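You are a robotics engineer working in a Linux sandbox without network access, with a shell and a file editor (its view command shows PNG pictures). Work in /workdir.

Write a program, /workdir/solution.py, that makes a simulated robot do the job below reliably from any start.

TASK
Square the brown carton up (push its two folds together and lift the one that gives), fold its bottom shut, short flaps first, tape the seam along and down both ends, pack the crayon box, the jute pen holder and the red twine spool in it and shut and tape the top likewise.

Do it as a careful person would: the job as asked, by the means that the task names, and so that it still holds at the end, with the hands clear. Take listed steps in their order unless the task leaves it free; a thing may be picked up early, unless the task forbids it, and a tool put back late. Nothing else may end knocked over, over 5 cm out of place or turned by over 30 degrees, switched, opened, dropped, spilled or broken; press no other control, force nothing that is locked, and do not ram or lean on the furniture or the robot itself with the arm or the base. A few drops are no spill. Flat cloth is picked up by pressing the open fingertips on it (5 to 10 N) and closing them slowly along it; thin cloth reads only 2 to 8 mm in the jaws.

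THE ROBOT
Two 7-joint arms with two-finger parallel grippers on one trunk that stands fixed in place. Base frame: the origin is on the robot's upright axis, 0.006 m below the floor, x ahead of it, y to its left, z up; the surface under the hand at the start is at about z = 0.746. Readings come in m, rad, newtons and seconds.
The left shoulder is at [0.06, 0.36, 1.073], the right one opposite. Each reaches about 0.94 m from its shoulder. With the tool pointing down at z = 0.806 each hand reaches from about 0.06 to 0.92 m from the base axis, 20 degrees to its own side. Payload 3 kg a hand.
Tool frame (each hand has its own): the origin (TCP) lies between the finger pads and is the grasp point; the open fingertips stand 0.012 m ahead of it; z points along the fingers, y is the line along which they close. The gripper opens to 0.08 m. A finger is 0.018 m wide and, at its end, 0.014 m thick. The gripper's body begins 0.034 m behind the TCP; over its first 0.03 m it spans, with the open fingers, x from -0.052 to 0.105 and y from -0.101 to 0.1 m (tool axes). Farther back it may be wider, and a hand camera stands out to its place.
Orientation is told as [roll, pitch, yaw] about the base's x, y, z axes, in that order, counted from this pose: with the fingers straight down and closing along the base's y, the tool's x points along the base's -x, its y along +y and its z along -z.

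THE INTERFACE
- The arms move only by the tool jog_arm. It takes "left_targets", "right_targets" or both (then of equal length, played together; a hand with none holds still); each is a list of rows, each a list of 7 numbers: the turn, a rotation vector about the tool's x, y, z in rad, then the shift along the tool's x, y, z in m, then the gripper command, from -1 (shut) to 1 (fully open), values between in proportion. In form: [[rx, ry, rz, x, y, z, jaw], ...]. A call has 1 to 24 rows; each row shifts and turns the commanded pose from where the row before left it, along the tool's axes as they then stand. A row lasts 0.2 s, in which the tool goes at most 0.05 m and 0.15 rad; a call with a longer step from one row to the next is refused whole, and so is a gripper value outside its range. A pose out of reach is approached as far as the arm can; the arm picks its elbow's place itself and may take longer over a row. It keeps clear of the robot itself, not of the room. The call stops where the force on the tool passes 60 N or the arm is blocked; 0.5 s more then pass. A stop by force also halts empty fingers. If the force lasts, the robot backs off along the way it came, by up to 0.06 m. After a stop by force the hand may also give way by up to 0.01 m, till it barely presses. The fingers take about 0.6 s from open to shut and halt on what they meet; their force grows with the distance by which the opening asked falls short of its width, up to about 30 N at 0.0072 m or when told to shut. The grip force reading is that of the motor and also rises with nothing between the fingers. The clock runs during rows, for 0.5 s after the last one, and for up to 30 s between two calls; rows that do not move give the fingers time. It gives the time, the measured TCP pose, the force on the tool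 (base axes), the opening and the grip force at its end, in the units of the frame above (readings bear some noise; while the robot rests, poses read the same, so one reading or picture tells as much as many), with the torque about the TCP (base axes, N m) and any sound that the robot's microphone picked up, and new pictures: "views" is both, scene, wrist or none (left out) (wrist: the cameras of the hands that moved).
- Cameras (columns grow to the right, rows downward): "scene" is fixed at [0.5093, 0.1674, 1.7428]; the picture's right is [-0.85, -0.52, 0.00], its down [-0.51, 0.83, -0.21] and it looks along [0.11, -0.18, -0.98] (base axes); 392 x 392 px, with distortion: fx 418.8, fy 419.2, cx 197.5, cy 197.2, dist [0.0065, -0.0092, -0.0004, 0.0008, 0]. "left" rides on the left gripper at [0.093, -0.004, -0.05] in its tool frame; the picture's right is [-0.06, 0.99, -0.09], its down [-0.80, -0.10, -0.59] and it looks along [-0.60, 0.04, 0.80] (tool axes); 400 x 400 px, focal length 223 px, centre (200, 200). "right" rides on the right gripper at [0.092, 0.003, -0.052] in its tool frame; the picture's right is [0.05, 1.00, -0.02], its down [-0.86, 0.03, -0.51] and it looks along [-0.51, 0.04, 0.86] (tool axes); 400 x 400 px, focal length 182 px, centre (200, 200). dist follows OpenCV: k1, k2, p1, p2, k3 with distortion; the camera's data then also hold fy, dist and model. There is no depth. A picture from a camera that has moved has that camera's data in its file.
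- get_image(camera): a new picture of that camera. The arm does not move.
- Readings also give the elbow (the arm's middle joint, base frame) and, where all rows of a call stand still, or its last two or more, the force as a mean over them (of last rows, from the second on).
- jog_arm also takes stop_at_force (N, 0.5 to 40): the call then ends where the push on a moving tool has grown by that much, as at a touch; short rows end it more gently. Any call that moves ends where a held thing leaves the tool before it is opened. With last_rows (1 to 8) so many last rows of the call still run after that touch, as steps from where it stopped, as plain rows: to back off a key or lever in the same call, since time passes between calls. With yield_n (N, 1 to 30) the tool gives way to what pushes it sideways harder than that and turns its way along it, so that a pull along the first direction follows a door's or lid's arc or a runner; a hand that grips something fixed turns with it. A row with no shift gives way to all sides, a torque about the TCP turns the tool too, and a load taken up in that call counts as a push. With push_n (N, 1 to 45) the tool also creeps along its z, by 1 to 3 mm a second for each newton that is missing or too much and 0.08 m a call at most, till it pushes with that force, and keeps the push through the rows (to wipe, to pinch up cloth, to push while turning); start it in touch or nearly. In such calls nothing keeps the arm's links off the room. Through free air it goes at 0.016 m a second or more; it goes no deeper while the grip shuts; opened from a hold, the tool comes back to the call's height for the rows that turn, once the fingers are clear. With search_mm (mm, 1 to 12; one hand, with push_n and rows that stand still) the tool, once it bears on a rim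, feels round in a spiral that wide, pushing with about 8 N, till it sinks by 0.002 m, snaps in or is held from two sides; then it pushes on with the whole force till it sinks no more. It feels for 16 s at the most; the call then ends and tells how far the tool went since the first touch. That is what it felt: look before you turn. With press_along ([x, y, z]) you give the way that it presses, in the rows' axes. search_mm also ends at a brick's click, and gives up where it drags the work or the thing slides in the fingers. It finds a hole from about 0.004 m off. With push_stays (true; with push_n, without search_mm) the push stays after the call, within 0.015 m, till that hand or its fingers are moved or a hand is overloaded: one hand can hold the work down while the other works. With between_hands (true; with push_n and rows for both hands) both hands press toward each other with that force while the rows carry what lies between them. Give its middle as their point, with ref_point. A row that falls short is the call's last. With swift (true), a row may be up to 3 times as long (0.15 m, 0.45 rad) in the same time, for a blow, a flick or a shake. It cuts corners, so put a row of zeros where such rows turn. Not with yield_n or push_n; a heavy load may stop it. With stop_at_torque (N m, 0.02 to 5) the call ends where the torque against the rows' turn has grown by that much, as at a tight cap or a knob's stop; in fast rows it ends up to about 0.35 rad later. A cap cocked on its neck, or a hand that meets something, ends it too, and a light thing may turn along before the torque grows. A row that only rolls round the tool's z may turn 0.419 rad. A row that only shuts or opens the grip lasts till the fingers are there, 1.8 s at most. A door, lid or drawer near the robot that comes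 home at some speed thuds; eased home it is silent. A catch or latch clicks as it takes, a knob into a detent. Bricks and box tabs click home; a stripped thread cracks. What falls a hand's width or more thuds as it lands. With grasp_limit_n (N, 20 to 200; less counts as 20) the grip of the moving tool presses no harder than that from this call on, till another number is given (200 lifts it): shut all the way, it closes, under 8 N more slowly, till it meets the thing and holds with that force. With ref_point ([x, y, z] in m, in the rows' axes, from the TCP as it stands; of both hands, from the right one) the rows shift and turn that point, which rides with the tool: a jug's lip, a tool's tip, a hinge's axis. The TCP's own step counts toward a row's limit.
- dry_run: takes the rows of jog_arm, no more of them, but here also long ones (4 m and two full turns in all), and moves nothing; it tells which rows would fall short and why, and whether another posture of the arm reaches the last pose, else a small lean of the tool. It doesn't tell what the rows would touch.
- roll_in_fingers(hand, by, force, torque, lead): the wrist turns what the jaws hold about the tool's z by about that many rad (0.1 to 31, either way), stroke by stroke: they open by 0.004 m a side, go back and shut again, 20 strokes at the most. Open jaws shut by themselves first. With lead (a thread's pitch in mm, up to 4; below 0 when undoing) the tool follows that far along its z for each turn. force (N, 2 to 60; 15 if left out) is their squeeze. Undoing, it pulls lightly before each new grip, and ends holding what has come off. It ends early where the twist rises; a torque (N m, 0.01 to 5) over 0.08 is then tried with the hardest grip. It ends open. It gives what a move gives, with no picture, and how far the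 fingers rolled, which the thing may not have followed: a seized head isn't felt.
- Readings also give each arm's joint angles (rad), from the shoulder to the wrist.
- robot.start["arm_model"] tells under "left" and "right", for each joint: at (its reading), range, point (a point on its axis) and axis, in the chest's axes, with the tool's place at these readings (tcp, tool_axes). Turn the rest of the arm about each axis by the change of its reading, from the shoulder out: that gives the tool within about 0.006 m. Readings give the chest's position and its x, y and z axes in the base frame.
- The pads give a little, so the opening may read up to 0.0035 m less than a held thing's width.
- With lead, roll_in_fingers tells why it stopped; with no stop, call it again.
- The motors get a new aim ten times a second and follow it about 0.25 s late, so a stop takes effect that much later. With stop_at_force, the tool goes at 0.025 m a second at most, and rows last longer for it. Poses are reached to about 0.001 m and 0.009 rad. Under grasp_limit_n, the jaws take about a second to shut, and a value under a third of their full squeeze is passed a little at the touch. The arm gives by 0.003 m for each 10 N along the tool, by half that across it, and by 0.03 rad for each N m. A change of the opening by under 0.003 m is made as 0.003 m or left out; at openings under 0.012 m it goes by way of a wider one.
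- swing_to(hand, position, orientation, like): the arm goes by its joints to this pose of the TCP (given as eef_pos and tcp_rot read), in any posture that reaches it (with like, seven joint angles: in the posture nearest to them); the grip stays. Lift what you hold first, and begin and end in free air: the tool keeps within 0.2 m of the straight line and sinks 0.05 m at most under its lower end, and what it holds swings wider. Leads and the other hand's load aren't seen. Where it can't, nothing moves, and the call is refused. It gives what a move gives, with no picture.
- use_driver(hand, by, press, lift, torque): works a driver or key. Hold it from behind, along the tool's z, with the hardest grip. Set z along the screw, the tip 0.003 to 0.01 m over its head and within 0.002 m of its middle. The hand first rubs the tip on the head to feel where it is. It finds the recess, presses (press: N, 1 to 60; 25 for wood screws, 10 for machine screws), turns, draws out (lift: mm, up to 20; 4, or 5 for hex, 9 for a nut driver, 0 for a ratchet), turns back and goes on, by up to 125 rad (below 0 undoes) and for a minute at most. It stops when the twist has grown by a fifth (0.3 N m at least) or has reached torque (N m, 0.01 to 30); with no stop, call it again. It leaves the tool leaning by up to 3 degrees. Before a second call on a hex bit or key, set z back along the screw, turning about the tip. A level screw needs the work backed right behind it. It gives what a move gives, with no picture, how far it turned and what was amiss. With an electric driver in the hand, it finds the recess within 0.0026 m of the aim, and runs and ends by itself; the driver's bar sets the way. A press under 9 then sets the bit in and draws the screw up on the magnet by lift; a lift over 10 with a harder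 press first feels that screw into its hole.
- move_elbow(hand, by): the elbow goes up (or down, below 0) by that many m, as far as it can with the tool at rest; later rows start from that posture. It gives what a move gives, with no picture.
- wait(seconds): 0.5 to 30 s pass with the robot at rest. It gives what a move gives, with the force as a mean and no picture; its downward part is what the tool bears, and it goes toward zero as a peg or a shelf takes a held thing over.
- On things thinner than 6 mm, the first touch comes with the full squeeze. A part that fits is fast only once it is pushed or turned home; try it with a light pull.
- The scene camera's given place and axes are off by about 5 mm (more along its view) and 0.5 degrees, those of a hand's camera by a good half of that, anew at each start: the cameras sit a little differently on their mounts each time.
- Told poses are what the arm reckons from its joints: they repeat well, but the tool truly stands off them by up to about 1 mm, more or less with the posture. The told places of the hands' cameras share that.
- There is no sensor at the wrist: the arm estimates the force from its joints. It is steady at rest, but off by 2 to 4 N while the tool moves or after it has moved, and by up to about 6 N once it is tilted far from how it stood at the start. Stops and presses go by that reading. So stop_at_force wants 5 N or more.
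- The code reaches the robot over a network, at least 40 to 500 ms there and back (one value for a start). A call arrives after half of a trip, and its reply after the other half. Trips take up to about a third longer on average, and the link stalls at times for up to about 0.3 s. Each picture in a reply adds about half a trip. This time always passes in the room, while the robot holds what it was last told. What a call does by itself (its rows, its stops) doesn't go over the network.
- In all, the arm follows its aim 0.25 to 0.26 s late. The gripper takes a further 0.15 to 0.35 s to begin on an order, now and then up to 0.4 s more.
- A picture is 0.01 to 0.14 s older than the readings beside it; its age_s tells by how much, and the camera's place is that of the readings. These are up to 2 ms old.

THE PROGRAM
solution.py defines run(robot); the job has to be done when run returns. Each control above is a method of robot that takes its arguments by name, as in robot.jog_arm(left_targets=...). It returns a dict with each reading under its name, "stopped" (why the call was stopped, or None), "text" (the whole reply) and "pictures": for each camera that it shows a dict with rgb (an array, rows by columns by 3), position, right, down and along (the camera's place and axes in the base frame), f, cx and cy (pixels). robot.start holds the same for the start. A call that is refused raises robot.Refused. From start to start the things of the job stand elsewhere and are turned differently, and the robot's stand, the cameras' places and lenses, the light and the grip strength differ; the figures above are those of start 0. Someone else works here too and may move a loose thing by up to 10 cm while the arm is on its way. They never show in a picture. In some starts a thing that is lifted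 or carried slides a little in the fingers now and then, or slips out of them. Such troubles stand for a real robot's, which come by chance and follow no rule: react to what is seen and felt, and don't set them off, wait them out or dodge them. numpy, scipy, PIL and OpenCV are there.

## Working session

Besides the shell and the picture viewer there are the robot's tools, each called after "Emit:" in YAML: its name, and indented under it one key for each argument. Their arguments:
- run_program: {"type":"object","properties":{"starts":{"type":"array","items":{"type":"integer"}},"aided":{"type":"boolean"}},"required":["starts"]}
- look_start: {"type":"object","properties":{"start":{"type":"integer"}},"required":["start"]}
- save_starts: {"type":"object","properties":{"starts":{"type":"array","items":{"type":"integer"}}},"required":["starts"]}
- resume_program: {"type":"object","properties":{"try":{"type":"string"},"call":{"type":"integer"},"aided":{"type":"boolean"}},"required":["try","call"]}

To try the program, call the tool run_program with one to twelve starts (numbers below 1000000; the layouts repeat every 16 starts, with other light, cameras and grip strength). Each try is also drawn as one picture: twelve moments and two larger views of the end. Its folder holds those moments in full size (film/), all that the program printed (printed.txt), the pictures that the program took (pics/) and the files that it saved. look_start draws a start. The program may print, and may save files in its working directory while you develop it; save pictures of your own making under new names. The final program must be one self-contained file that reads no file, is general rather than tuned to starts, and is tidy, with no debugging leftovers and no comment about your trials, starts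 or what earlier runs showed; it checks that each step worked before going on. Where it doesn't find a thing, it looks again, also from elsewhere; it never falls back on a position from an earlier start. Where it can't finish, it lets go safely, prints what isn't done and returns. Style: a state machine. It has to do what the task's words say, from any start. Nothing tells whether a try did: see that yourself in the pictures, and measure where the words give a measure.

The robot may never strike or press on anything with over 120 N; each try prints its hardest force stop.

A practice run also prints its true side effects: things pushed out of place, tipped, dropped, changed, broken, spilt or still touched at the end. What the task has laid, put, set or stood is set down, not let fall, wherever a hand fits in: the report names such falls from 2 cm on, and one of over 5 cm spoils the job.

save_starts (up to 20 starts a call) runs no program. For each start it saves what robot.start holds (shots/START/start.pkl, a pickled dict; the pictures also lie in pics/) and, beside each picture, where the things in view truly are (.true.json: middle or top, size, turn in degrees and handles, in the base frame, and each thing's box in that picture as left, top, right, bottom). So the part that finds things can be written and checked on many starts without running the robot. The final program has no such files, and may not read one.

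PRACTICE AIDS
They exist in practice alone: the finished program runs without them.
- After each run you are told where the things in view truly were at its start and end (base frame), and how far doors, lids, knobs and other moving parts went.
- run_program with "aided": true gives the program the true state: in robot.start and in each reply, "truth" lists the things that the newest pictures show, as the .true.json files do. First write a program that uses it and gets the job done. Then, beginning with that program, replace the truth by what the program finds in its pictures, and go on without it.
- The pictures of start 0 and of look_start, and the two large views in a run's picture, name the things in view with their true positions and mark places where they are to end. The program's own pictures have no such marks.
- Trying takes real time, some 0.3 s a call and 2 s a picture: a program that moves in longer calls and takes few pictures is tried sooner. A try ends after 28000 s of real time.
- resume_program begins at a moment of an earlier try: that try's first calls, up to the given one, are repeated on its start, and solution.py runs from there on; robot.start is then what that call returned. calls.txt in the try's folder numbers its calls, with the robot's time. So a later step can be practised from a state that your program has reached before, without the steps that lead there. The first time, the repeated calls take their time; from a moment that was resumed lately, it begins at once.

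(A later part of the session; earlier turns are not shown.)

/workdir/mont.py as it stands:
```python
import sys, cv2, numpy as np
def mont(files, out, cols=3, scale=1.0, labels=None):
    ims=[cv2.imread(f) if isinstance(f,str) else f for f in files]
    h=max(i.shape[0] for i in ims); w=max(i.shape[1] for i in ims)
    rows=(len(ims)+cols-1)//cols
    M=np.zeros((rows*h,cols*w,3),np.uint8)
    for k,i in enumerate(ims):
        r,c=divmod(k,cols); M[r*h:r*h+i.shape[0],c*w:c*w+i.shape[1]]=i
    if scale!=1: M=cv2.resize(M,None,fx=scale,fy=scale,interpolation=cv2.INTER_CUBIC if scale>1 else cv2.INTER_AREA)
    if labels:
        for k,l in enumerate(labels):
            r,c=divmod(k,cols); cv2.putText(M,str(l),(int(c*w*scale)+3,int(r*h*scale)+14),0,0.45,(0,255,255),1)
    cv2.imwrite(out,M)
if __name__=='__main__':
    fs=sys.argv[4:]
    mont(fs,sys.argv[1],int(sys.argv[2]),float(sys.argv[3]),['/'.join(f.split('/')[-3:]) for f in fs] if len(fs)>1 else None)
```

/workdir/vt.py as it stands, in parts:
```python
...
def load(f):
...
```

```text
truly, parts that move: brown carton back bottom flap turns from 90 (shut) to 0 (open) degrees: 0 at the start, -0.1 to 90.3 on the way, 90 at the end; brown carton right bottom flap turns from 90 (shut) to 0 (open) degrees: -0 at the start, -0 to 171.9 on the way, 89.7 at the end; brown carton back wall turns from 90 (shut) to 0 (open) degrees: 178 at the start, 86.5 to 178 on the way, 92.6 at the end; brown carton front bottom flap turns from 90 (shut) to 0 (open) degrees: 0 at the start, 0 to 90.4 on the way, 90 at the end; brown carton right wall turns from 90 (shut) to 0 (open) degrees: 2 at the start, 2 to 93.5 on the way, 87.4 at the end; brown carton left bottom flap turns from 90 (shut) to 0 (open) degrees: 0 at the start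, 0 to 167.2 on the way, 89.7 at the end; brown carton left wall turns from 90 (shut) to 0 (open) degrees: 2 at the start, 2 to 93.5 on the way, 87.4 at the end; brown carton back top flap turns from 90 (shut) to 0 (open) degrees: 0 at the start, -97.2 to 90.3 on the way, 90.3 at the end
Done.

start 1040: the program ran to its end; ended at 908 s after 457 calls; force stops 0; side effects: none; picture: runs/129_start1040/film.png
truly, at the start (base frame, m): brown carton middle [0.586, -0.062, 0.749], turned -90.0 degrees; crayon box middle [0.729, 0.243, 0.759], turned 90.0 degrees; brown carton inside top [0.539, -0.062, 0.826], turned -90.0 degrees; jute pen holder middle [0.517, 0.197, 0.781], turned 66.0 degrees; red twine spool middle [0.627, 0.295, 0.768], turned -64.0 degrees; brown carton back wall middle [0.587, -0.212, 0.757], turned to 178.0 degrees (shut 90.0, open 0.0); brown carton back top flap middle [0.679, -0.211, 0.757], turned to 0.0 degrees (shut 90.0, open 0.0); red tape gun middle [0.582, -0.392, 0.775], turned -57.0 degrees; brown carton back bottom flap middle [0.496, -0.212, 0.757], turned to 0.2 degrees (shut 90.0, open 0.0); brown carton front top flap middle [0.678, -0.061, 0.749], turned to 0.0 degrees (shut 90.0, open 0.0); brown carton left wall middle [0.586, -0.027, 0.755], turned to 2.0 degrees (shut 90.0, open 0.0); brown carton front bottom flap middle [0.495, -0.062, 0.749], turned to 0.0 degrees (shut 90.0, open 0.0); brown carton left top flap middle [0.673, -0.026, 0.755], turned to 0.0 degrees (shut 90.0, open 0.0); brown carton left bottom flap middle [0.499, -0.027, 0.755], turned to 0.0 degrees (shut 90.0, open 0.0); carton leaflet middle [0.947, -0.091, 0.879], turned -113.0 degrees
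truly, at the end (base frame, m): brown carton middle [0.546, 0.077, 0.801], turned -2.0 degrees; brown carton left top flap middle [0.472, 0.004, 0.85], turned to 90.3 degrees (shut 90.0, open 0.0); brown carton front top flap middle [0.544, 0.039, 0.854], turned to 90.4 degrees (shut 90.0, open 0.0); brown carton back top flap middle [0.548, -0.039, 0.854], turned to 90.3 degrees (shut 90.0, open 0.0); brown carton back wall middle [0.547, -0.077, 0.801], turned to 92.5 degrees (shut 90.0, open 0.0); brown carton left wall middle [0.434, 0.004, 0.801], turned to 87.5 degrees (shut 90.0, open 0.0); brown carton right top flap middle [0.62, -0.004, 0.85], turned to 90.7 degrees (shut 90.0, open 0.0); brown carton right wall middle [0.658, -0.004, 0.801], turned to 87.5 degrees (shut 90.0, open 0.0); red tape gun middle [0.582, -0.391, 0.775], turned -58.0 degrees
truly, parts that move: brown carton back wall turns from 90 (shut) to 0 (open) degrees: 178 at the start, 86.1 to 178 on the way, 92.5 at the end; brown carton back top flap turns from 90 (shut) to 0 (open) degrees: 0 at the start, -97.7 to 90.3 on the way, 90.3 at the end; brown carton back bottom flap turns from 90 (shut) to 0 (open) degrees: 0.2 at the start, 0 to 90.3 on the way, 90 at the end; brown carton front top flap turns from 90 (shut) to 0 (open) degrees: 0 at the start, -97.1 to 90.4 on the way, 90.4 at the end; brown carton left wall turns from 90 (shut) to 0 (open) degrees: 2 at the start, 2 to 93.9 on the way, 87.5 at the end; brown carton front bottom flap turns from 90 (shut) to 0 (open) degrees: 0 at the start, 0 to 90.3 on the way, 90 at the end; brown carton left top flap turns from 90 (shut) to 0 (open) degrees: 0 at the start, 0 to 169.2 on the way, 90.3 at the end; brown carton left bottom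 flap turns from 90 (shut) to 0 (open) degrees: 0 at the start, 0 to 168.8 on the way, 89.7 at the end
pack: stopped in row 5 (left hand): the held thing left the tool; the commanded pose is now the measured one
Done.

start 1041: the program ran to its end; ended at 890 s after 421 calls; force stops 0; side effects: none; picture: runs/129_start1041/film.png
truly, at the start (base frame, m): brown carton middle [0.614, 0.016, 0.749], turned -86.0 degrees; crayon box middle [0.757, 0.284, 0.76], turned -97.0 degrees; brown carton inside top [0.567, 0.013, 0.825], turned -86.0 degrees; jute pen holder middle [0.503, 0.285, 0.783], turned 88.0 degrees; red twine spool middle [0.667, 0.366, 0.768], turned -141.0 degrees; brown carton back bottom flap middle [0.534, -0.14, 0.758], turned to 0.0 degrees (shut 90.0, open 0.0); brown carton front bottom flap middle [0.523, 0.01, 0.749], turned to 0.0 degrees (shut 90.0, open 0.0); brown carton right bottom flap middle [0.54, -0.174, 0.751], turned to -0.0 degrees (shut 90.0, open 0.0); brown carton left bottom flap middle [0.524, 0.045, 0.755], turned to 0.0 degrees (shut 90.0, open 0.0); brown carton back wall middle [0.625, -0.133, 0.758], turned to 178.0 degrees (shut 90.0, open 0.0); brown carton right wall middle [0.627, -0.168, 0.751], turned to 2.0 degrees (shut 90.0, open 0.0); brown carton left wall middle [0.611, 0.051, 0.755], turned to 2.0 degrees (shut 90.0, open 0.0); brown carton back top flap middle [0.716, -0.127, 0.758], turned to 0.0 degrees (shut 90.0, open 0.0); brown carton front top flap middle [0.705, 0.023, 0.749], turned to 0.0 degrees (shut 90.0, open 0.0); brown carton right top flap middle [0.714, -0.162, 0.751], turned to -0.0 degrees (shut 90.0, open 0.0); brown carton left top flap middle [0.699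, 0.058, 0.755], turned to 0.0 degrees (shut 90.0, open 0.0)
truly, at the end (base frame, m): brown carton middle [0.551, 0.078, 0.802], turned -4.0 degrees; brown carton left top flap middle [0.476, 0.007, 0.851], turned to 90.4 degrees (shut 90.0, open 0.0); brown carton front top flap middle [0.549, 0.04, 0.855], turned to 90.3 degrees (shut 90.0, open 0.0); brown carton back top flap middle [0.55, -0.038, 0.855], turned to 90.3 degrees (shut 90.0, open 0.0); brown carton left wall middle [0.438, 0.008, 0.802], turned to 87.5 degrees (shut 90.0, open 0.0); brown carton back wall middle [0.548, -0.076, 0.802], turned to 92.5 degrees (shut 90.0, open 0.0); red tape gun middle [0.606, -0.341, 0.776], turned -37.0 degrees
truly, parts that move: brown carton back bottom flap turns from 90 (shut) to 0 (open) degrees: 0 at the start, -0.1 to 90.4 on the way, 90 at the end; brown carton front bottom flap turns from 90 (shut) to 0 (open) degrees: 0 at the start, 0 to 90.3 on the way, 90 at the end; brown carton right bottom flap turns from 90 (shut) to 0 (open) degrees: -0 at the start, -0 to 172 on the way, 91.2 at the end; brown carton left bottom flap turns from 90 (shut) to 0 (open) degrees: 0 at the start, 0 to 161.9 on the way, 89.7 at the end; brown carton back wall turns from 90 (shut) to 0 (open) degrees: 178 at the start, 87.4 to 178 on the way, 92.5 at the end; brown carton right wall turns from 90 (shut) to 0 (open) degrees: 2 at the start, 2 to 92.6 on the way, 87.5 at the end; brown carton left wall turns from 90 (shut) to 0 (open) degrees: 2 at the start, 2 to 92.6 on the way, 87.5 at the end; brown carton back top flap turns from 90 (shut) to 0 (open) degrees: 0 at the start, -97.5 to 90.4 on the way, 90.3 at the end
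Done.

start 1042: the program ran to its end; ended at 1102 s after 552 calls; force stops 0; side effects: none; picture: runs/129_start1042/film.png
truly, at the start (base frame, m): brown carton middle [0.585, -0.027, 0.739], turned -109.0 degrees; crayon box middle [0.727, 0.206, 0.749], turned -14.0 degrees; brown carton inside top [0.54, -0.012, 0.815], turned -109.0 degrees; jute pen holder middle [0.499, 0.183, 0.771], turned -106.0 degrees; red twine spool middle [0.597, 0.231, 0.759], turned -38.0 degrees; brown carton back wall middle [0.536, -0.169, 0.748], turned to 178.0 degrees (shut 90.0, open 0.0); brown carton back bottom flap middle [0.45, -0.14, 0.748], turned to 0.0 degrees (shut 90.0, open 0.0); brown carton right wall middle [0.525, -0.202, 0.741], turned to 2.0 degrees (shut 90.0, open 0.0); brown carton back top flap middle [0.623, -0.198, 0.748], turned to 0.0 degrees (shut 90.0, open 0.0); brown carton right bottom flap middle [0.442, -0.174, 0.741], turned to -0.0 degrees (shut 90.0, open 0.0); brown carton left wall middle [0.596, 0.006, 0.745], turned to 2.0 degrees (shut 90.0, open 0.0); brown carton front bottom flap middle [0.498, 0.002, 0.739], turned to 0.0 degrees (shut 90.0, open 0.0); brown carton left bottom flap middle [0.513, 0.034, 0.745], turned to 0.0 degrees (shut 90.0, open 0.0); brown carton right top flap middle [0.608, -0.23, 0.741], turned to -0.0 degrees (shut 90.0, open 0.0); brown carton front top flap middle [0.671, -0.057, 0.739], turned to 0.0 degrees (shut 90.0, open 0.0); brown carton left top flap middle [0.679, -0.022, 0.745], turned to 0.0 degrees (shut 90.0, open 0.0)
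truly, at the end (base frame, m): brown carton middle [0.554, 0.077, 0.792], turned -2.0 degrees; brown carton left top flap middle [0.481, 0.005, 0.841], turned to 90.4 degrees (shut 90.0, open 0.0); brown carton front top flap middle [0.552, 0.039, 0.845], turned to 90.4 degrees (shut 90.0, open 0.0); brown carton back top flap middle [0.556, -0.038, 0.845], turned to 90.3 degrees (shut 90.0, open 0.0); brown carton left wall middle [0.442, 0.004, 0.792], turned to 87.5 degrees (shut 90.0, open 0.0); brown carton back wall middle [0.555, -0.076, 0.792], turned to 92.5 degrees (shut 90.0, open 0.0); red tape gun middle [0.557, -0.423, 0.766], turned -11.0 degrees
truly, parts that move: brown carton back wall turns from 90 (shut) to 0 (open) degrees: 178 at the start, 85.8 to 178 on the way, 92.5 at the end; brown carton back bottom flap turns from 90 (shut) to 0 (open) degrees: 0 at the start, 0 to 90.3 on the way, 90 at the end; brown carton right wall turns from 90 (shut) to 0 (open) degrees: 2 at the start, 2 to 94.2 on the way, 87.5 at the end; brown carton back top flap turns from 90 (shut) to 0 (open) degrees: 0 at the start, -97.5 to 90.3 on the way, 90.3 at the end; brown carton right bottom flap turns from 90 (shut) to 0 (open) degrees: -0 at the start, -0 to 168.5 on the way, 89.7 at the end; brown carton left wall turns from 90 (shut) to 0 (open) degrees: 2 at the start, 2 to 94.2 on the way, 87.5 at the end; brown carton front bottom flap turns from 90 (shut) to 0 (open) degrees: 0 at the start, 0 to 90.3 on the way, 90 at the end; brown carton left bottom flap turns from 90 (shut) to 0 (open) degrees: 0 at the start, 0 to 170.8 on the way, 89.7 at the end
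make_room: stopped in row 8 (left hand): the held thing left the tool; the commanded pose is now the measured one
tape: stopped in row 4 (right hand): the held thing left the tool; the commanded pose is now the measured one
pack: stopped in row 4 (left hand): the held thing left the tool; the commanded pose is now the measured one
Done.

start 1043: the program ran to its end; ended at 761 s after 395 calls; force stops 0; side effects: none; picture: runs/129_start1043/film.png
truly, at the start (base frame, m): brown carton middle [0.631, 0.188, 0.739], turned -56.0 degrees; crayon box middle [0.754, 0.366, 0.748], turned -105.0 degrees; brown carton inside top [0.592, 0.161, 0.815], turned -56.0 degrees; jute pen holder middle [0.522, 0.391, 0.77], turned -63.0 degrees; red twine spool middle [0.594, 0.473, 0.758], turned 173.0 degrees; brown carton back bottom flap middle [0.64, 0.012, 0.748], turned to 0.0 degrees (shut 90.0, open 0.0); brown carton back wall middle [0.715, 0.064, 0.748], turned to 178.0 degrees (shut 90.0, open 0.0); brown carton back top flap middle [0.791, 0.116, 0.748], turned to 0.0 degrees (shut 90.0, open 0.0); brown carton front bottom flap middle [0.555, 0.136, 0.739], turned to 0.0 degrees (shut 90.0, open 0.0); red tape gun middle [0.72, -0.248, 0.766], turned -38.0 degrees; brown carton left bottom flap middle [0.539, 0.167, 0.745], turned to 0.0 degrees (shut 90.0, open 0.0); brown carton left wall middle [0.611, 0.217, 0.745], turned to 2.0 degrees (shut 90.0, open 0.0); brown carton front top flap middle [0.706, 0.239, 0.739], turned to 0.0 degrees (shut 90.0, open 0.0); carton leaflet middle [0.999, -0.005, 0.869], turned -78.0 degrees; brown carton left top flap middle [0.683, 0.266, 0.745], turned to 0.0 degrees (shut 90.0, open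 0.0)
truly, at the end (base frame, m): brown carton middle [0.59, 0.086, 0.792], turned -8.0 degrees; brown carton left top flap middle [0.509, 0.021, 0.841], turned to 90.3 degrees (shut 90.0, open 0.0); brown carton front top flap middle [0.584, 0.048, 0.845], turned to 90.4 degrees (shut 90.0, open 0.0); brown carton back top flap middle [0.58, -0.029, 0.845], turned to 90.3 degrees (shut 90.0, open 0.0); brown carton back wall middle [0.574, -0.067, 0.792], turned to 92.5 degrees (shut 90.0, open 0.0); brown carton left wall middle [0.471, 0.025, 0.792], turned to 87.5 degrees (shut 90.0, open 0.0); brown carton right top flap middle [0.655, -0.003, 0.84], turned to 90.8 degrees (shut 90.0, open 0.0); brown carton right wall middle [0.693, -0.007, 0.792], turned to 87.5 degrees (shut 90.0, open 0.0)
truly, parts that move: brown carton back bottom flap turns from 90 (shut) to 0 (open) degrees: 0 at the start, 0 to 90.3 on the way, 90 at the end; brown carton back wall turns from 90 (shut) to 0 (open) degrees: 178 at the start, 87.1 to 178 on the way, 92.5 at the end; brown carton back top flap turns from 90 (shut) to 0 (open) degrees: 0 at the start, -98 to 90.4 on the way, 90.3 at the end; brown carton front bottom flap turns from 90 (shut) to 0 (open) degrees: 0 at the start, 0 to 90.3 on the way, 90 at the end; brown carton left bottom flap turns from 90 (shut) to 0 (open) degrees: 0 at the start, 0 to 168.3 on the way, 89.7 at the end; brown carton left wall turns from 90 (shut) to 0 (open) degrees: 2 at the start, 2 to 92.9 on the way, 87.5 at the end; brown carton front top flap turns from 90 (shut) to 0 (open) degrees: 0 at the start, -98.6 to 90.4 on the way, 90.4 at the end; brown carton left top flap turns from 90 (shut) to 0 (open) degrees: 0 at the start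, 0 to 170.9 on the way, 90.3 at the end
Done.

start 1044: the program ran to its end; ended at 875 s after 438 calls; force stops 0; side effects: none; picture: runs/129_start1044/film.png
truly, at the start (base frame, m): brown carton middle [0.601, 0.001, 0.732], turned -69.0 degrees; crayon box middle [0.729, 0.299, 0.743], turned 104.0 degrees; brown carton inside top [0.557, -0.016, 0.809], turned -69.0 degrees; jute pen holder middle [0.537, 0.234, 0.764], turned -150.0 degrees; red twine spool middle [0.622, 0.339, 0.753], turned 15.0 degrees; brown carton back wall middle [0.655, -0.139, 0.741], turned to 178.0 degrees (shut 90.0, open 0.0); brown carton back bottom flap middle [0.57, -0.172, 0.741], turned to 0.0 degrees (shut 90.0, open 0.0); brown carton right wall middle [0.668, -0.172, 0.735], turned to 2.0 degrees (shut 90.0, open 0.0); brown carton right bottom flap middle [0.586, -0.203, 0.735], turned to -0.0 degrees (shut 90.0, open 0.0); brown carton back top flap middle [0.74, -0.106, 0.741], turned to 0.0 degrees (shut 90.0, open 0.0); brown carton front bottom flap middle [0.516, -0.032, 0.732], turned to 0.0 degrees (shut 90.0, open 0.0); brown carton left wall middle [0.589, 0.033, 0.739], turned to 2.0 degrees (shut 90.0, open 0.0); brown carton left bottom flap middle [0.507, 0.002, 0.739], turned to 0.0 degrees (shut 90.0, open 0.0); red tape gun middle [0.677, -0.371, 0.76], turned 35.0 degrees; brown carton front top flap middle [0.686, 0.034, 0.732], turned to 0.0 degrees (shut 90.0, open 0.0); brown carton left top flap middle [0.67, 0.065, 0.739], turned to 0.0 degrees (shut 90.0, open 0.0)
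truly, at the end (base frame, m): brown carton middle [0.595, 0.066, 0.785], turned -8.0 degrees; brown carton left top flap middle [0.514, 0.001, 0.834], turned to 90.4 degrees (shut 90.0, open 0.0); brown carton front top flap middle [0.589, 0.028, 0.838], turned to 90.3 degrees (shut 90.0, open 0.0); brown carton back top flap middle [0.585, -0.049, 0.838], turned to 90.3 degrees (shut 90.0, open 0.0); brown carton left wall middle [0.476, 0.005, 0.785], turned to 87.5 degrees (shut 90.0, open 0.0); brown carton back wall middle [0.579, -0.087, 0.785], turned to 92.5 degrees (shut 90.0, open 0.0); brown carton right top flap middle [0.66, -0.022, 0.834], turned to 91.5 degrees (shut 90.0, open 0.0); brown carton right wall middle [0.698, -0.026, 0.785], turned to 87.5 degrees (shut 90.0, open 0.0); red tape gun middle [0.679, -0.374, 0.76], turned 36.0 degrees
truly, parts that move: brown carton back wall turns from 90 (shut) to 0 (open) degrees: 178 at the start, 85.6 to 178 on the way, 92.5 at the end; brown carton back bottom flap turns from 90 (shut) to 0 (open) degrees: 0 at the start, -1.3 to 90.3 on the way, 90 at the end; brown carton right wall turns from 90 (shut) to 0 (open) degrees: 2 at the start, 2 to 94.4 on the way, 87.5 at the end; brown carton right bottom flap turns from 90 (shut) to 0 (open) degrees: -0 at the start, -0 to 171.5 on the way, 89.7 at the end; brown carton back top flap turns from 90 (shut) to 0 (open) degrees: 0 at the start, -97.3 to 90.4 on the way, 90.3 at the end; brown carton front bottom flap turns from 90 (shut) to 0 (open) degrees: 0 at the start, -1.3 to 90.3 on the way, 90 at the end; brown carton left wall turns from 90 (shut) to 0 (open) degrees: 2 at the start, 2 to 94.4 on the way, 87.5 at the end; brown carton left bottom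 flap turns from 90 (shut) to 0 (open) degrees: 0 at the start, 0 to 170 on the way, 89.7 at the end
Done.

start 1045: the program ran to its end; ended at 837 s after 451 calls; force stops 0; side effects: none; picture: runs/129_start1045/film.png
truly, at the start (base frame, m): brown carton middle [0.632, -0.045, 0.744], turned -71.0 degrees; crayon box middle [0.731, 0.229, 0.754], turned -50.0 degrees; brown carton inside top [0.587, -0.06, 0.821], turned -71.0 degrees; jute pen holder middle [0.574, 0.219, 0.777], turned 55.0 degrees; red twine spool middle [0.576, 0.343, 0.763], turned 98.0 degrees; brown carton left bottom flap middle [0.538, -0.04, 0.751], turned to 0.0 degrees (shut 90.0, open 0.0); brown carton front bottom flap middle [0.545, -0.075, 0.744], turned to 0.0 degrees (shut 90.0, open 0.0); brown carton back bottom flap middle [0.594, -0.216, 0.753], turned to 0.0 degrees (shut 90.0, open 0.0); brown carton left wall middle [0.621, -0.012, 0.751], turned to 2.0 degrees (shut 90.0, open 0.0); brown carton right bottom flap middle [0.609, -0.248, 0.747], turned to -0.0 degrees (shut 90.0, open 0.0); brown carton back wall middle [0.68, -0.187, 0.753], turned to 178.0 degrees (shut 90.0, open 0.0); brown carton right wall middle [0.692, -0.22, 0.747], turned to 2.0 degrees (shut 90.0, open 0.0); brown carton left top flap middle [0.703, 0.016, 0.751], turned to 0.0 degrees (shut 90.0, open 0.0); brown carton front top flap middle [0.718, -0.016, 0.744], turned to 0.0 degrees (shut 90.0, open 0.0); brown carton back top flap middle [0.767, -0.157, 0.753], turned to 0.0 degrees (shut 90.0, open 0.0); red tape gun middle [0.603, -0.435, 0.771], turned 40.0 degrees
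truly, at the end (base frame, m): brown carton middle [0.545, 0.072, 0.797], turned -6.0 degrees; brown carton left top flap middle [0.467, 0.004, 0.846], turned to 90.3 degrees (shut 90.0, open 0.0); brown carton front top flap middle [0.541, 0.034, 0.85], turned to 90.3 degrees (shut 90.0, open 0.0); brown carton back top flap middle [0.54, -0.043, 0.85], turned to 90.3 degrees (shut 90.0, open 0.0); brown carton back wall middle [0.536, -0.081, 0.797], turned to 92.5 degrees (shut 90.0, open 0.0); brown carton left wall middle [0.429, 0.006, 0.797], turned to 87.5 degrees (shut 90.0, open 0.0); brown carton right top flap middle [0.614, -0.014, 0.846], turned to 90.3 degrees (shut 90.0, open 0.0); brown carton right wall middle [0.652, -0.016, 0.797], turned to 87.5 degrees (shut 90.0, open 0.0)
truly, parts that move: brown carton left bottom flap turns from 90 (shut) to 0 (open) degrees: 0 at the start, 0 to 172 on the way, 89.7 at the end; brown carton front bottom flap turns from 90 (shut) to 0 (open) degrees: 0 at the start, -0.2 to 90.3 on the way, 90 at the end; brown carton back bottom flap turns from 90 (shut) to 0 (open) degrees: 0 at the start, -0.5 to 90.3 on the way, 90 at the end; brown carton left wall turns from 90 (shut) to 0 (open) degrees: 2 at the start, 2 to 92.3 on the way, 87.5 at the end; brown carton right bottom flap turns from 90 (shut) to 0 (open) degrees: -0 at the start, -0 to 169.3 on the way, 89.7 at the end; brown carton back wall turns from 90 (shut) to 0 (open) degrees: 178 at the start, 87.7 to 178 on the way, 92.5 at the end; brown carton right wall turns from 90 (shut) to 0 (open) degrees: 2 at the start, 2 to 92.3 on the way, 87.5 at the end; brown carton left top flap turns from 90 (shut) to 0 (open) degrees: 0 at the start, 0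 to 169.1 on the way, 90.3 at the end
fold_short: the short flaps do not stay level
pack: stopped in row 5 (left hand): the held thing left the tool; the commanded pose is now the measured one
Done.

start 1046: the program ran to its end; ended at 841 s after 391 calls; force stops 0; side effects: none; picture: runs/129_start1046/film.png
truly, at the start (base frame, m): brown carton middle [0.53, 0.077, 0.734], turned -85.0 degrees; crayon box middle [0.688, 0.298, 0.743], turned 52.0 degrees; brown carton inside top [0.483, 0.073, 0.811], turned -85.0 degrees; jute pen holder middle [0.452, 0.323, 0.766], turned 172.0 degrees; red twine spool middle [0.508, 0.383, 0.753], turned 142.0 degrees; brown carton back top flap middle [0.634, -0.065, 0.743], turned to 0.0 degrees (shut 90.0, open 0.0); brown carton back wall middle [0.543, -0.073, 0.743], turned to 178.0 degrees (shut 90.0, open 0.0); brown carton front top flap middle [0.621, 0.084, 0.734], turned to 0.0 degrees (shut 90.0, open 0.0); brown carton right top flap middle [0.633, -0.1, 0.736], turned to -0.0 degrees (shut 90.0, open 0.0); brown carton left top flap middle [0.614, 0.119, 0.74], turned to 0.0 degrees (shut 90.0, open 0.0); brown carton right wall middle [0.546, -0.108, 0.736], turned to 2.0 degrees (shut 90.0, open 0.0); brown carton left wall middle [0.527, 0.112, 0.74], turned to 2.0 degrees (shut 90.0, open 0.0); brown carton back bottom flap middle [0.452, -0.08, 0.743], turned to 0.0 degrees (shut 90.0, open 0.0); brown carton right bottom flap middle [0.459, -0.115, 0.736], turned to -0.0 degrees (shut 90.0, open 0.0); carton leaflet middle [0.878, -0.08, 0.865], turned -98.0 degrees; brown carton front bottom flap middle [0.439, 0.069, 0.734], turned to 0.0 degrees (shut 90.0, open 0.0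)
truly, at the end (base frame, m): brown carton middle [0.509, 0.084, 0.787], turned -8.0 degrees; brown carton left top flap middle [0.429, 0.02, 0.836], turned to 90.8 degrees (shut 90.0, open 0.0); brown carton front top flap middle [0.504, 0.046, 0.84], turned to 90.4 degrees (shut 90.0, open 0.0); brown carton back top flap middle [0.499, -0.031, 0.84], turned to 90.3 degrees (shut 90.0, open 0.0); brown carton left wall middle [0.391, 0.024, 0.787], turned to 87.4 degrees (shut 90.0, open 0.0); brown carton back wall middle [0.493, -0.069, 0.787], turned to 92.6 degrees (shut 90.0, open 0.0); brown carton right top flap middle [0.574, -0.005, 0.835], turned to 92.2 degrees (shut 90.0, open 0.0); brown carton right wall middle [0.612, -0.009, 0.787], turned to 87.4 degrees (shut 90.0, open 0.0); red tape gun middle [0.535, -0.308, 0.761], turned -35.0 degrees
truly, parts that move: brown carton back top flap turns from 90 (shut) to 0 (open) degrees: 0 at the start, -98.2 to 90.4 on the way, 90.3 at the end; brown carton back wall turns from 90 (shut) to 0 (open) degrees: 178 at the start, 75.5 to 178 on the way, 92.6 at the end; brown carton front top flap turns from 90 (shut) to 0 (open) degrees: 0 at the start, -97.6 to 90.4 on the way, 90.4 at the end; brown carton right top flap turns from 90 (shut) to 0 (open) degrees: -0 at the start, -0 to 172 on the way, 92.2 at the end; brown carton left top flap turns from 90 (shut) to 0 (open) degrees: 0 at the start, 0 to 167.5 on the way, 90.8 at the end; brown carton right wall turns from 90 (shut) to 0 (open) degrees: 2 at the start, 2 to 104.5 on the way, 87.4 at the end; brown carton left wall turns from 90 (shut) to 0 (open) degrees: 2 at the start, 2 to 104.5 on the way, 87.4 at the end; brown carton back bottom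 flap turns from 90 (shut) to 0 (open) degrees: 0 at the start, -2 to 90.3 on the way, 90 at the end
Done.

start 1047: the program ran to its end; ended at 1219 s after 725 calls; force stops 0; side effects: none; picture: runs/129_start1047/film.png
truly, at the start (base frame, m): brown carton middle [0.478, 0.107, 0.737], turned -104.0 degrees; crayon box middle [0.672, 0.285, 0.748], turned -103.0 degrees; brown carton inside top [0.433, 0.118, 0.814], turned -104.0 degrees; jute pen holder middle [0.483, 0.319, 0.768], turned 31.0 degrees; red twine spool middle [0.534, 0.419, 0.757], turned 8.0 degrees; brown carton back top flap middle [0.532, -0.06, 0.746], turned to 0.0 degrees (shut 90.0, open 0.0); brown carton right top flap middle [0.52, -0.093, 0.74], turned to -0.0 degrees (shut 90.0, open 0.0); brown carton front top flap middle [0.567, 0.086, 0.737], turned to 0.0 degrees (shut 90.0, open 0.0); brown carton left top flap middle [0.572, 0.121, 0.744], turned to 0.0 degrees (shut 90.0, open 0.0); carton leaflet middle [0.89, -0.122, 0.868], turned -77.0 degrees; brown carton back wall middle [0.443, -0.039, 0.746], turned to 178.0 degrees (shut 90.0, open 0.0); brown carton right wall middle [0.435, -0.073, 0.74], turned to 2.0 degrees (shut 90.0, open 0.0); red tape gun middle [0.508, -0.265, 0.764], turned 20.0 degrees; brown carton left wall middle [0.487, 0.141, 0.744], turned to 2.0 degrees (shut 90.0, open 0.0); brown carton back bottom flap middle [0.354, -0.017, 0.746], turned to 0.0 degrees (shut 90.0, open 0.0); brown carton right bottom flap middle [0.35, -0.052, 0.74], turned to -0.0 degrees (shut 90.0, open 0.0)
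truly, at the end (base frame, m): brown carton middle [0.525, 0.066, 0.79], turned -9.0 degrees; brown carton left top flap middle [0.444, 0.003, 0.839], turned to 90.3 degrees (shut 90.0, open 0.0); brown carton front top flap middle [0.519, 0.028, 0.843], turned to 90.3 degrees (shut 90.0, open 0.0); brown carton back top flap middle [0.513, -0.049, 0.843], turned to 90.3 degrees (shut 90.0, open 0.0); brown carton left wall middle [0.406, 0.007, 0.79], turned to 87.5 degrees (shut 90.0, open 0.0); brown carton back wall middle [0.507, -0.087, 0.79], turned to 92.5 degrees (shut 90.0, open 0.0); brown carton right top flap middle [0.589, -0.024, 0.839], turned to 91.1 degrees (shut 90.0, open 0.0); red tape gun middle [0.512, -0.265, 0.764], turned 19.0 degrees; brown carton right wall middle [0.627, -0.029, 0.79], turned to 87.5 degrees (shut 90.0, open 0.0)
truly, parts that move: brown carton back top flap turns from 90 (shut) to 0 (open) degrees: 0 at the start, -97.8 to 90.4 on the way, 90.3 at the end; brown carton right top flap turns from 90 (shut) to 0 (open) degrees: -0 at the start, -0 to 172 on the way, 91.1 at the end; brown carton front top flap turns from 90 (shut) to 0 (open) degrees: 0 at the start, -97.1 to 90.3 on the way, 90.3 at the end; brown carton left top flap turns from 90 (shut) to 0 (open) degrees: 0 at the start, 0 to 169.8 on the way, 90.3 at the end; brown carton back wall turns from 90 (shut) to 0 (open) degrees: 178 at the start, 85.8 to 178 on the way, 92.5 at the end; brown carton right wall turns from 90 (shut) to 0 (open) degrees: 2 at the start, 2 to 94.2 on the way, 87.5 at the end; brown carton left wall turns from 90 (shut) to 0 (open) degrees: 2 at the start, 2 to 94.2 on the way, 87.5 at the end; brown carton back bottom flap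 turns from 90 (shut) to 0 (open) degrees: 0 at the start, -0.1 to 90.3 on the way, 90 at the end
tape: stopped in row 6 (right hand): the held thing left the tool; the commanded pose is now the measured one
tape: stopped in row 19 (right hand): the held thing left the tool; the commanded pose is now the measured one
retrieve: the tape gun is out of reach
retrieve: the tape gun is out of reach
pack: stopped in row 4 (left hand): the held thing left the tool; the commanded pose is now the measured one
pack: stopped in row 12 (left hand): the held thing left the tool; the commanded pose is now the measured one
pack: stopped in row 6 (left hand): the held thing left the tool; the commanded pose is now the measured one
Done.
```

```bash
cd /workdir; cmp solution.py solution_129.py && echo same; cat endpics.py; python3 endpics.py 129; ls runs/129_start1047/film; ls runs/129_start1047/pics | grep png | wc -l; cat runs/129_start1047/pics/$(ls runs/129_start1047/pics | grep json | tail -1)
```

```text
same
import sys,glob,cv2
from mont import mont
run=sys.argv[1]; ims=[];lab=[]
for d in sorted(glob.glob(f'runs/{run}_*')):
    if 'Done.' not in open(d+'/printed.txt').read(): continue
    fs=sorted(glob.glob(d+'/pics/*.png'))
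    for f in fs[-4:-2]:
        ims.append(cv2.imread(f)[20:330]); lab.append(d[-4:]+' '+f.split('/')[-1])
mont(ims,'v/a.png',6,0.8,lab)
00_0s.png
01_39s.png
02_91s.png
03_136s.png
04_196s.png
05_304s.png
06_422s.png
07_643s.png
08_756s.png
09_882s.png
10_1088s.png
11_1219s.png
148
{"position": [0.2907, -0.2055, 1.1069], "right": [-0.6227, 0.7806, -0.0545], "down": [0.5552, 0.4898, 0.6723], "along": [0.5514, 0.3883, -0.7382], "f": 195.8, "cx": 200.0, "cy": 200.0, "age_s": 0.03}
```

View /workdir/v/a.png

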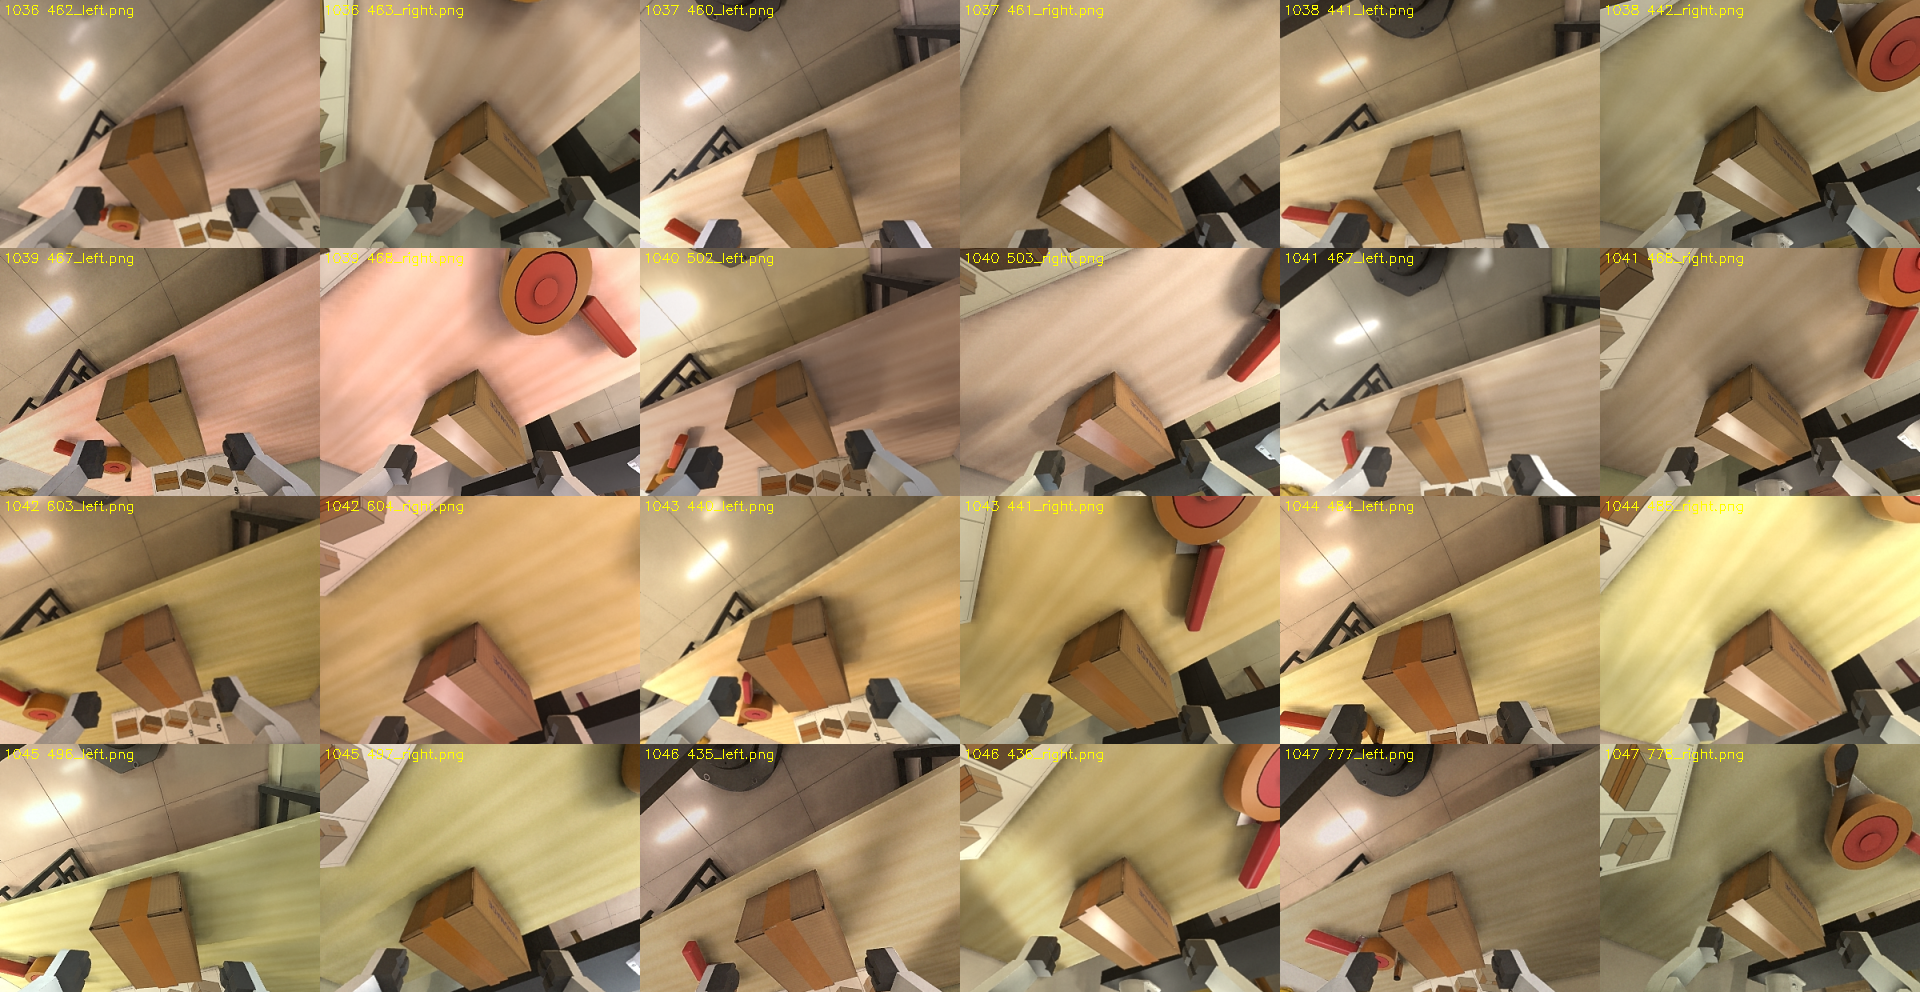

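View /workdir/runs/129_start1047/film.png

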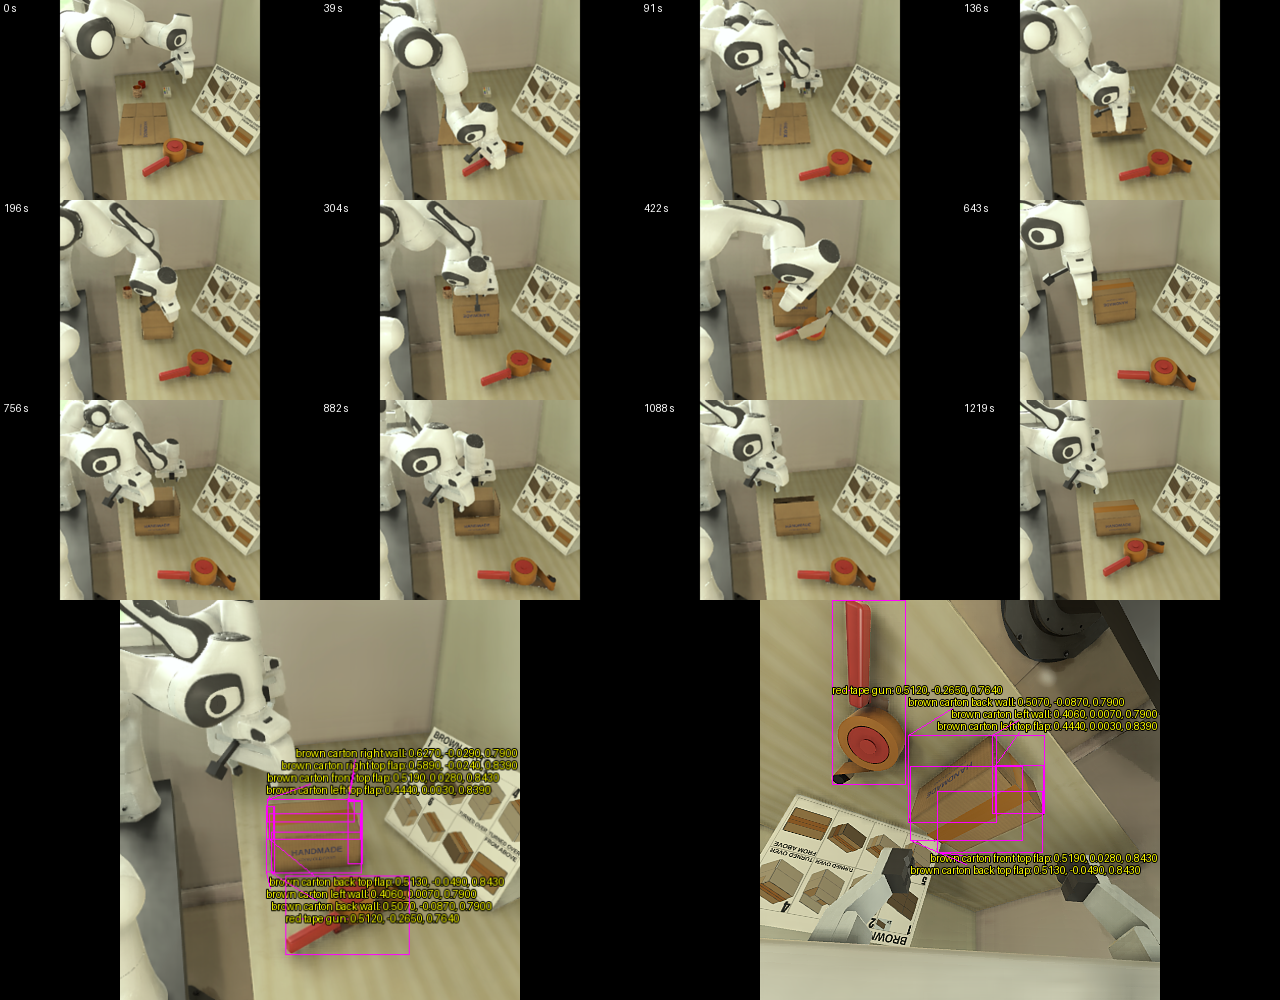

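```bash
cd /workdir && cat > t8.py <<'E'
import glob,json,cv2,numpy as np
from mont import mont
A,LA,B,LB=[],[],[],[]
for d in sorted(glob.glob('runs/129_*')):
    fs=sorted(glob.glob(d+'/pics/*.png')); n=lambda f:int(f.split('/')[-1][:3])
    cam=lambda f:json.load(open(f[:-3]+'json'))
    lone=[f for f,g in zip(fs,fs[1:]) if 'left' in f and not('right' in g and n(g)==n(f)+1)]
    A.append(cv2.imread(lone[-1])); LA.append(d[-4:])
    ref=cam(fs[-4])
    c=[i for i,f in enumerate(fs[:-6]) if 'left' in f and np.dot(cam(f)['right'],ref['right'])>.99 and np.linalg.norm(np.subtract(cam(f)['position'],ref['position'])-(0,0,.075))<.04]
    for f in fs[c[-1]:c[-1]+2]: B.append(cv2.imread(f)[20:330]); LB.append(d[-4:]+' '+f.split('/')[-1])
mont(A,'v/a.png',4,1,LA); mont(B,'v/b.png',6,.8,LB)
E
python3 t8.py
```

```text
Traceback (most recent call last):
  File "/workdir/t8.py", line 11, in <module>
    for f in fs[c[-1]:c[-1]+2]: B.append(cv2.imread(f)[20:330]); LB.append(d[-4:]+' '+f.split('/')[-1])
                ~^^^^
IndexError: list index out of range
```

View /workdir/v/a.png

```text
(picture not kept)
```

View /workdir/v/b.png

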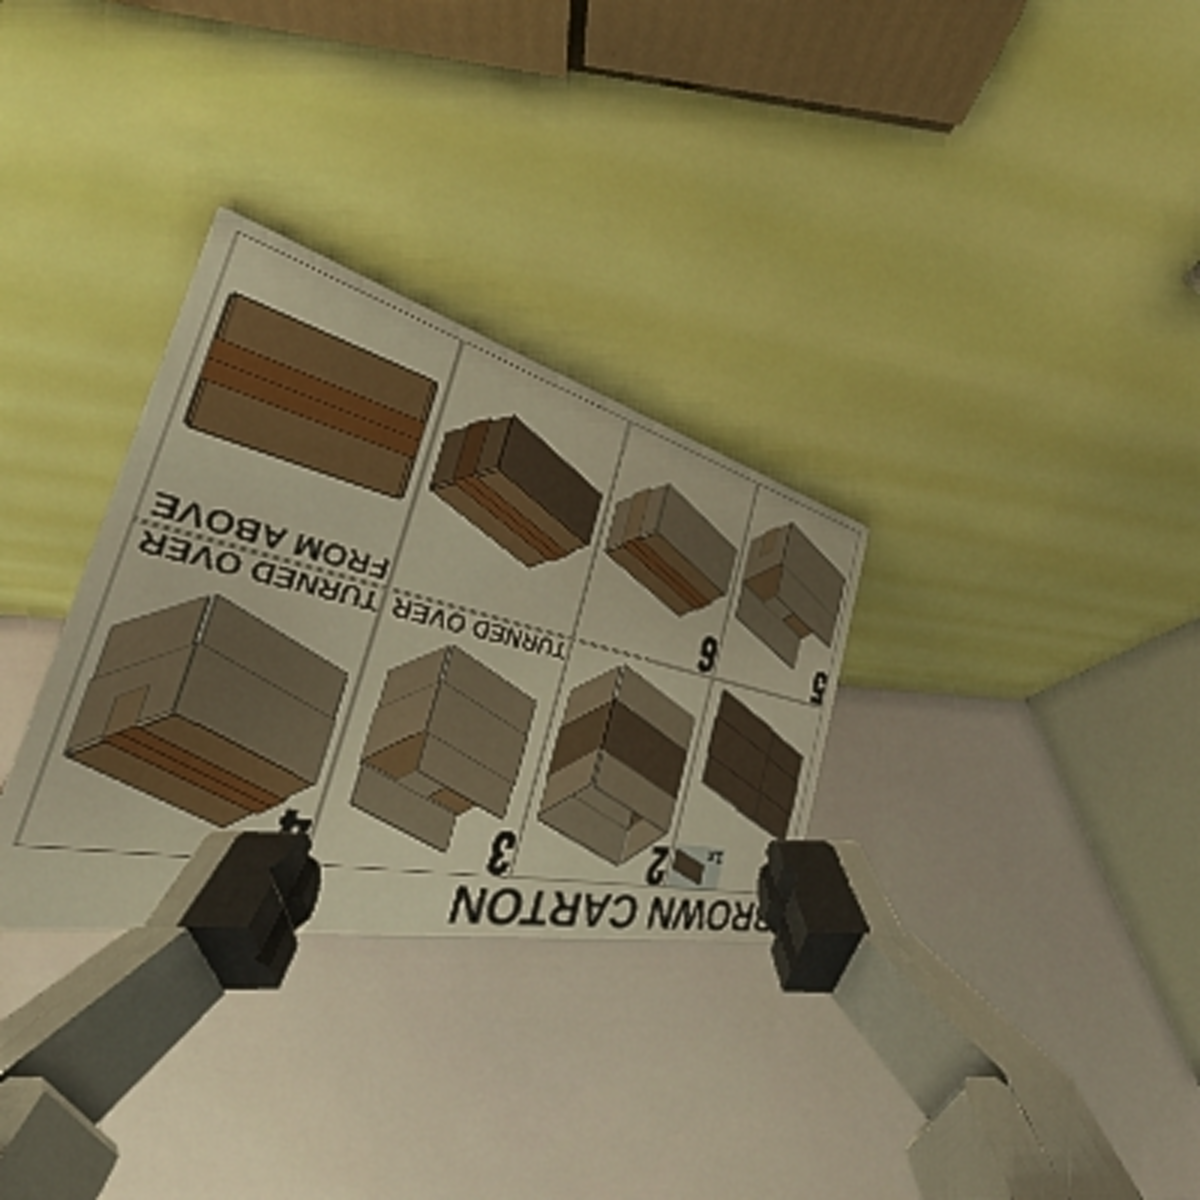

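```bash
cd /workdir && rm v/a.png v/b.png; cat > t8.py <<'E'
import glob,json,cv2,numpy as np
from mont import mont
A,LA,B,LB=[],[],[],[]
for d in sorted(glob.glob('runs/129_*')):
    fs=sorted(glob.glob(d+'/pics/*.png')); n=lambda f:int(f.split('/')[-1][:3])
    cam=lambda f:json.load(open(f[:-3]+'json'))
    lone=[f for f,g in zip(fs,fs[1:]) if 'left' in f and not('right' in g and n(g)==n(f)+1)]
    A.append(cv2.imread(lone[-1])); LA.append(d[-4:])
    ref=cam(fs[-3])
    i=max((np.dot(cam(f)['right'],ref['right']),i) for i,f in enumerate(fs[:-6]) if i>8 and 'right' in f and 'left' in fs[i-1] and n(f)==n(fs[i-1])+1)[1]
    for f in fs[i-1:i+1]: B.append(cv2.imread(f)[20:330]); LB.append(d[-4:]+' '+f.split('/')[-1])
mont(A,'v/a.png',4,1,LA); mont(B,'v/b.png',6,.8,LB)
E
python3 t8.py && ls v/a.png v/b.png
```

```text
v/a.png
v/b.png
```

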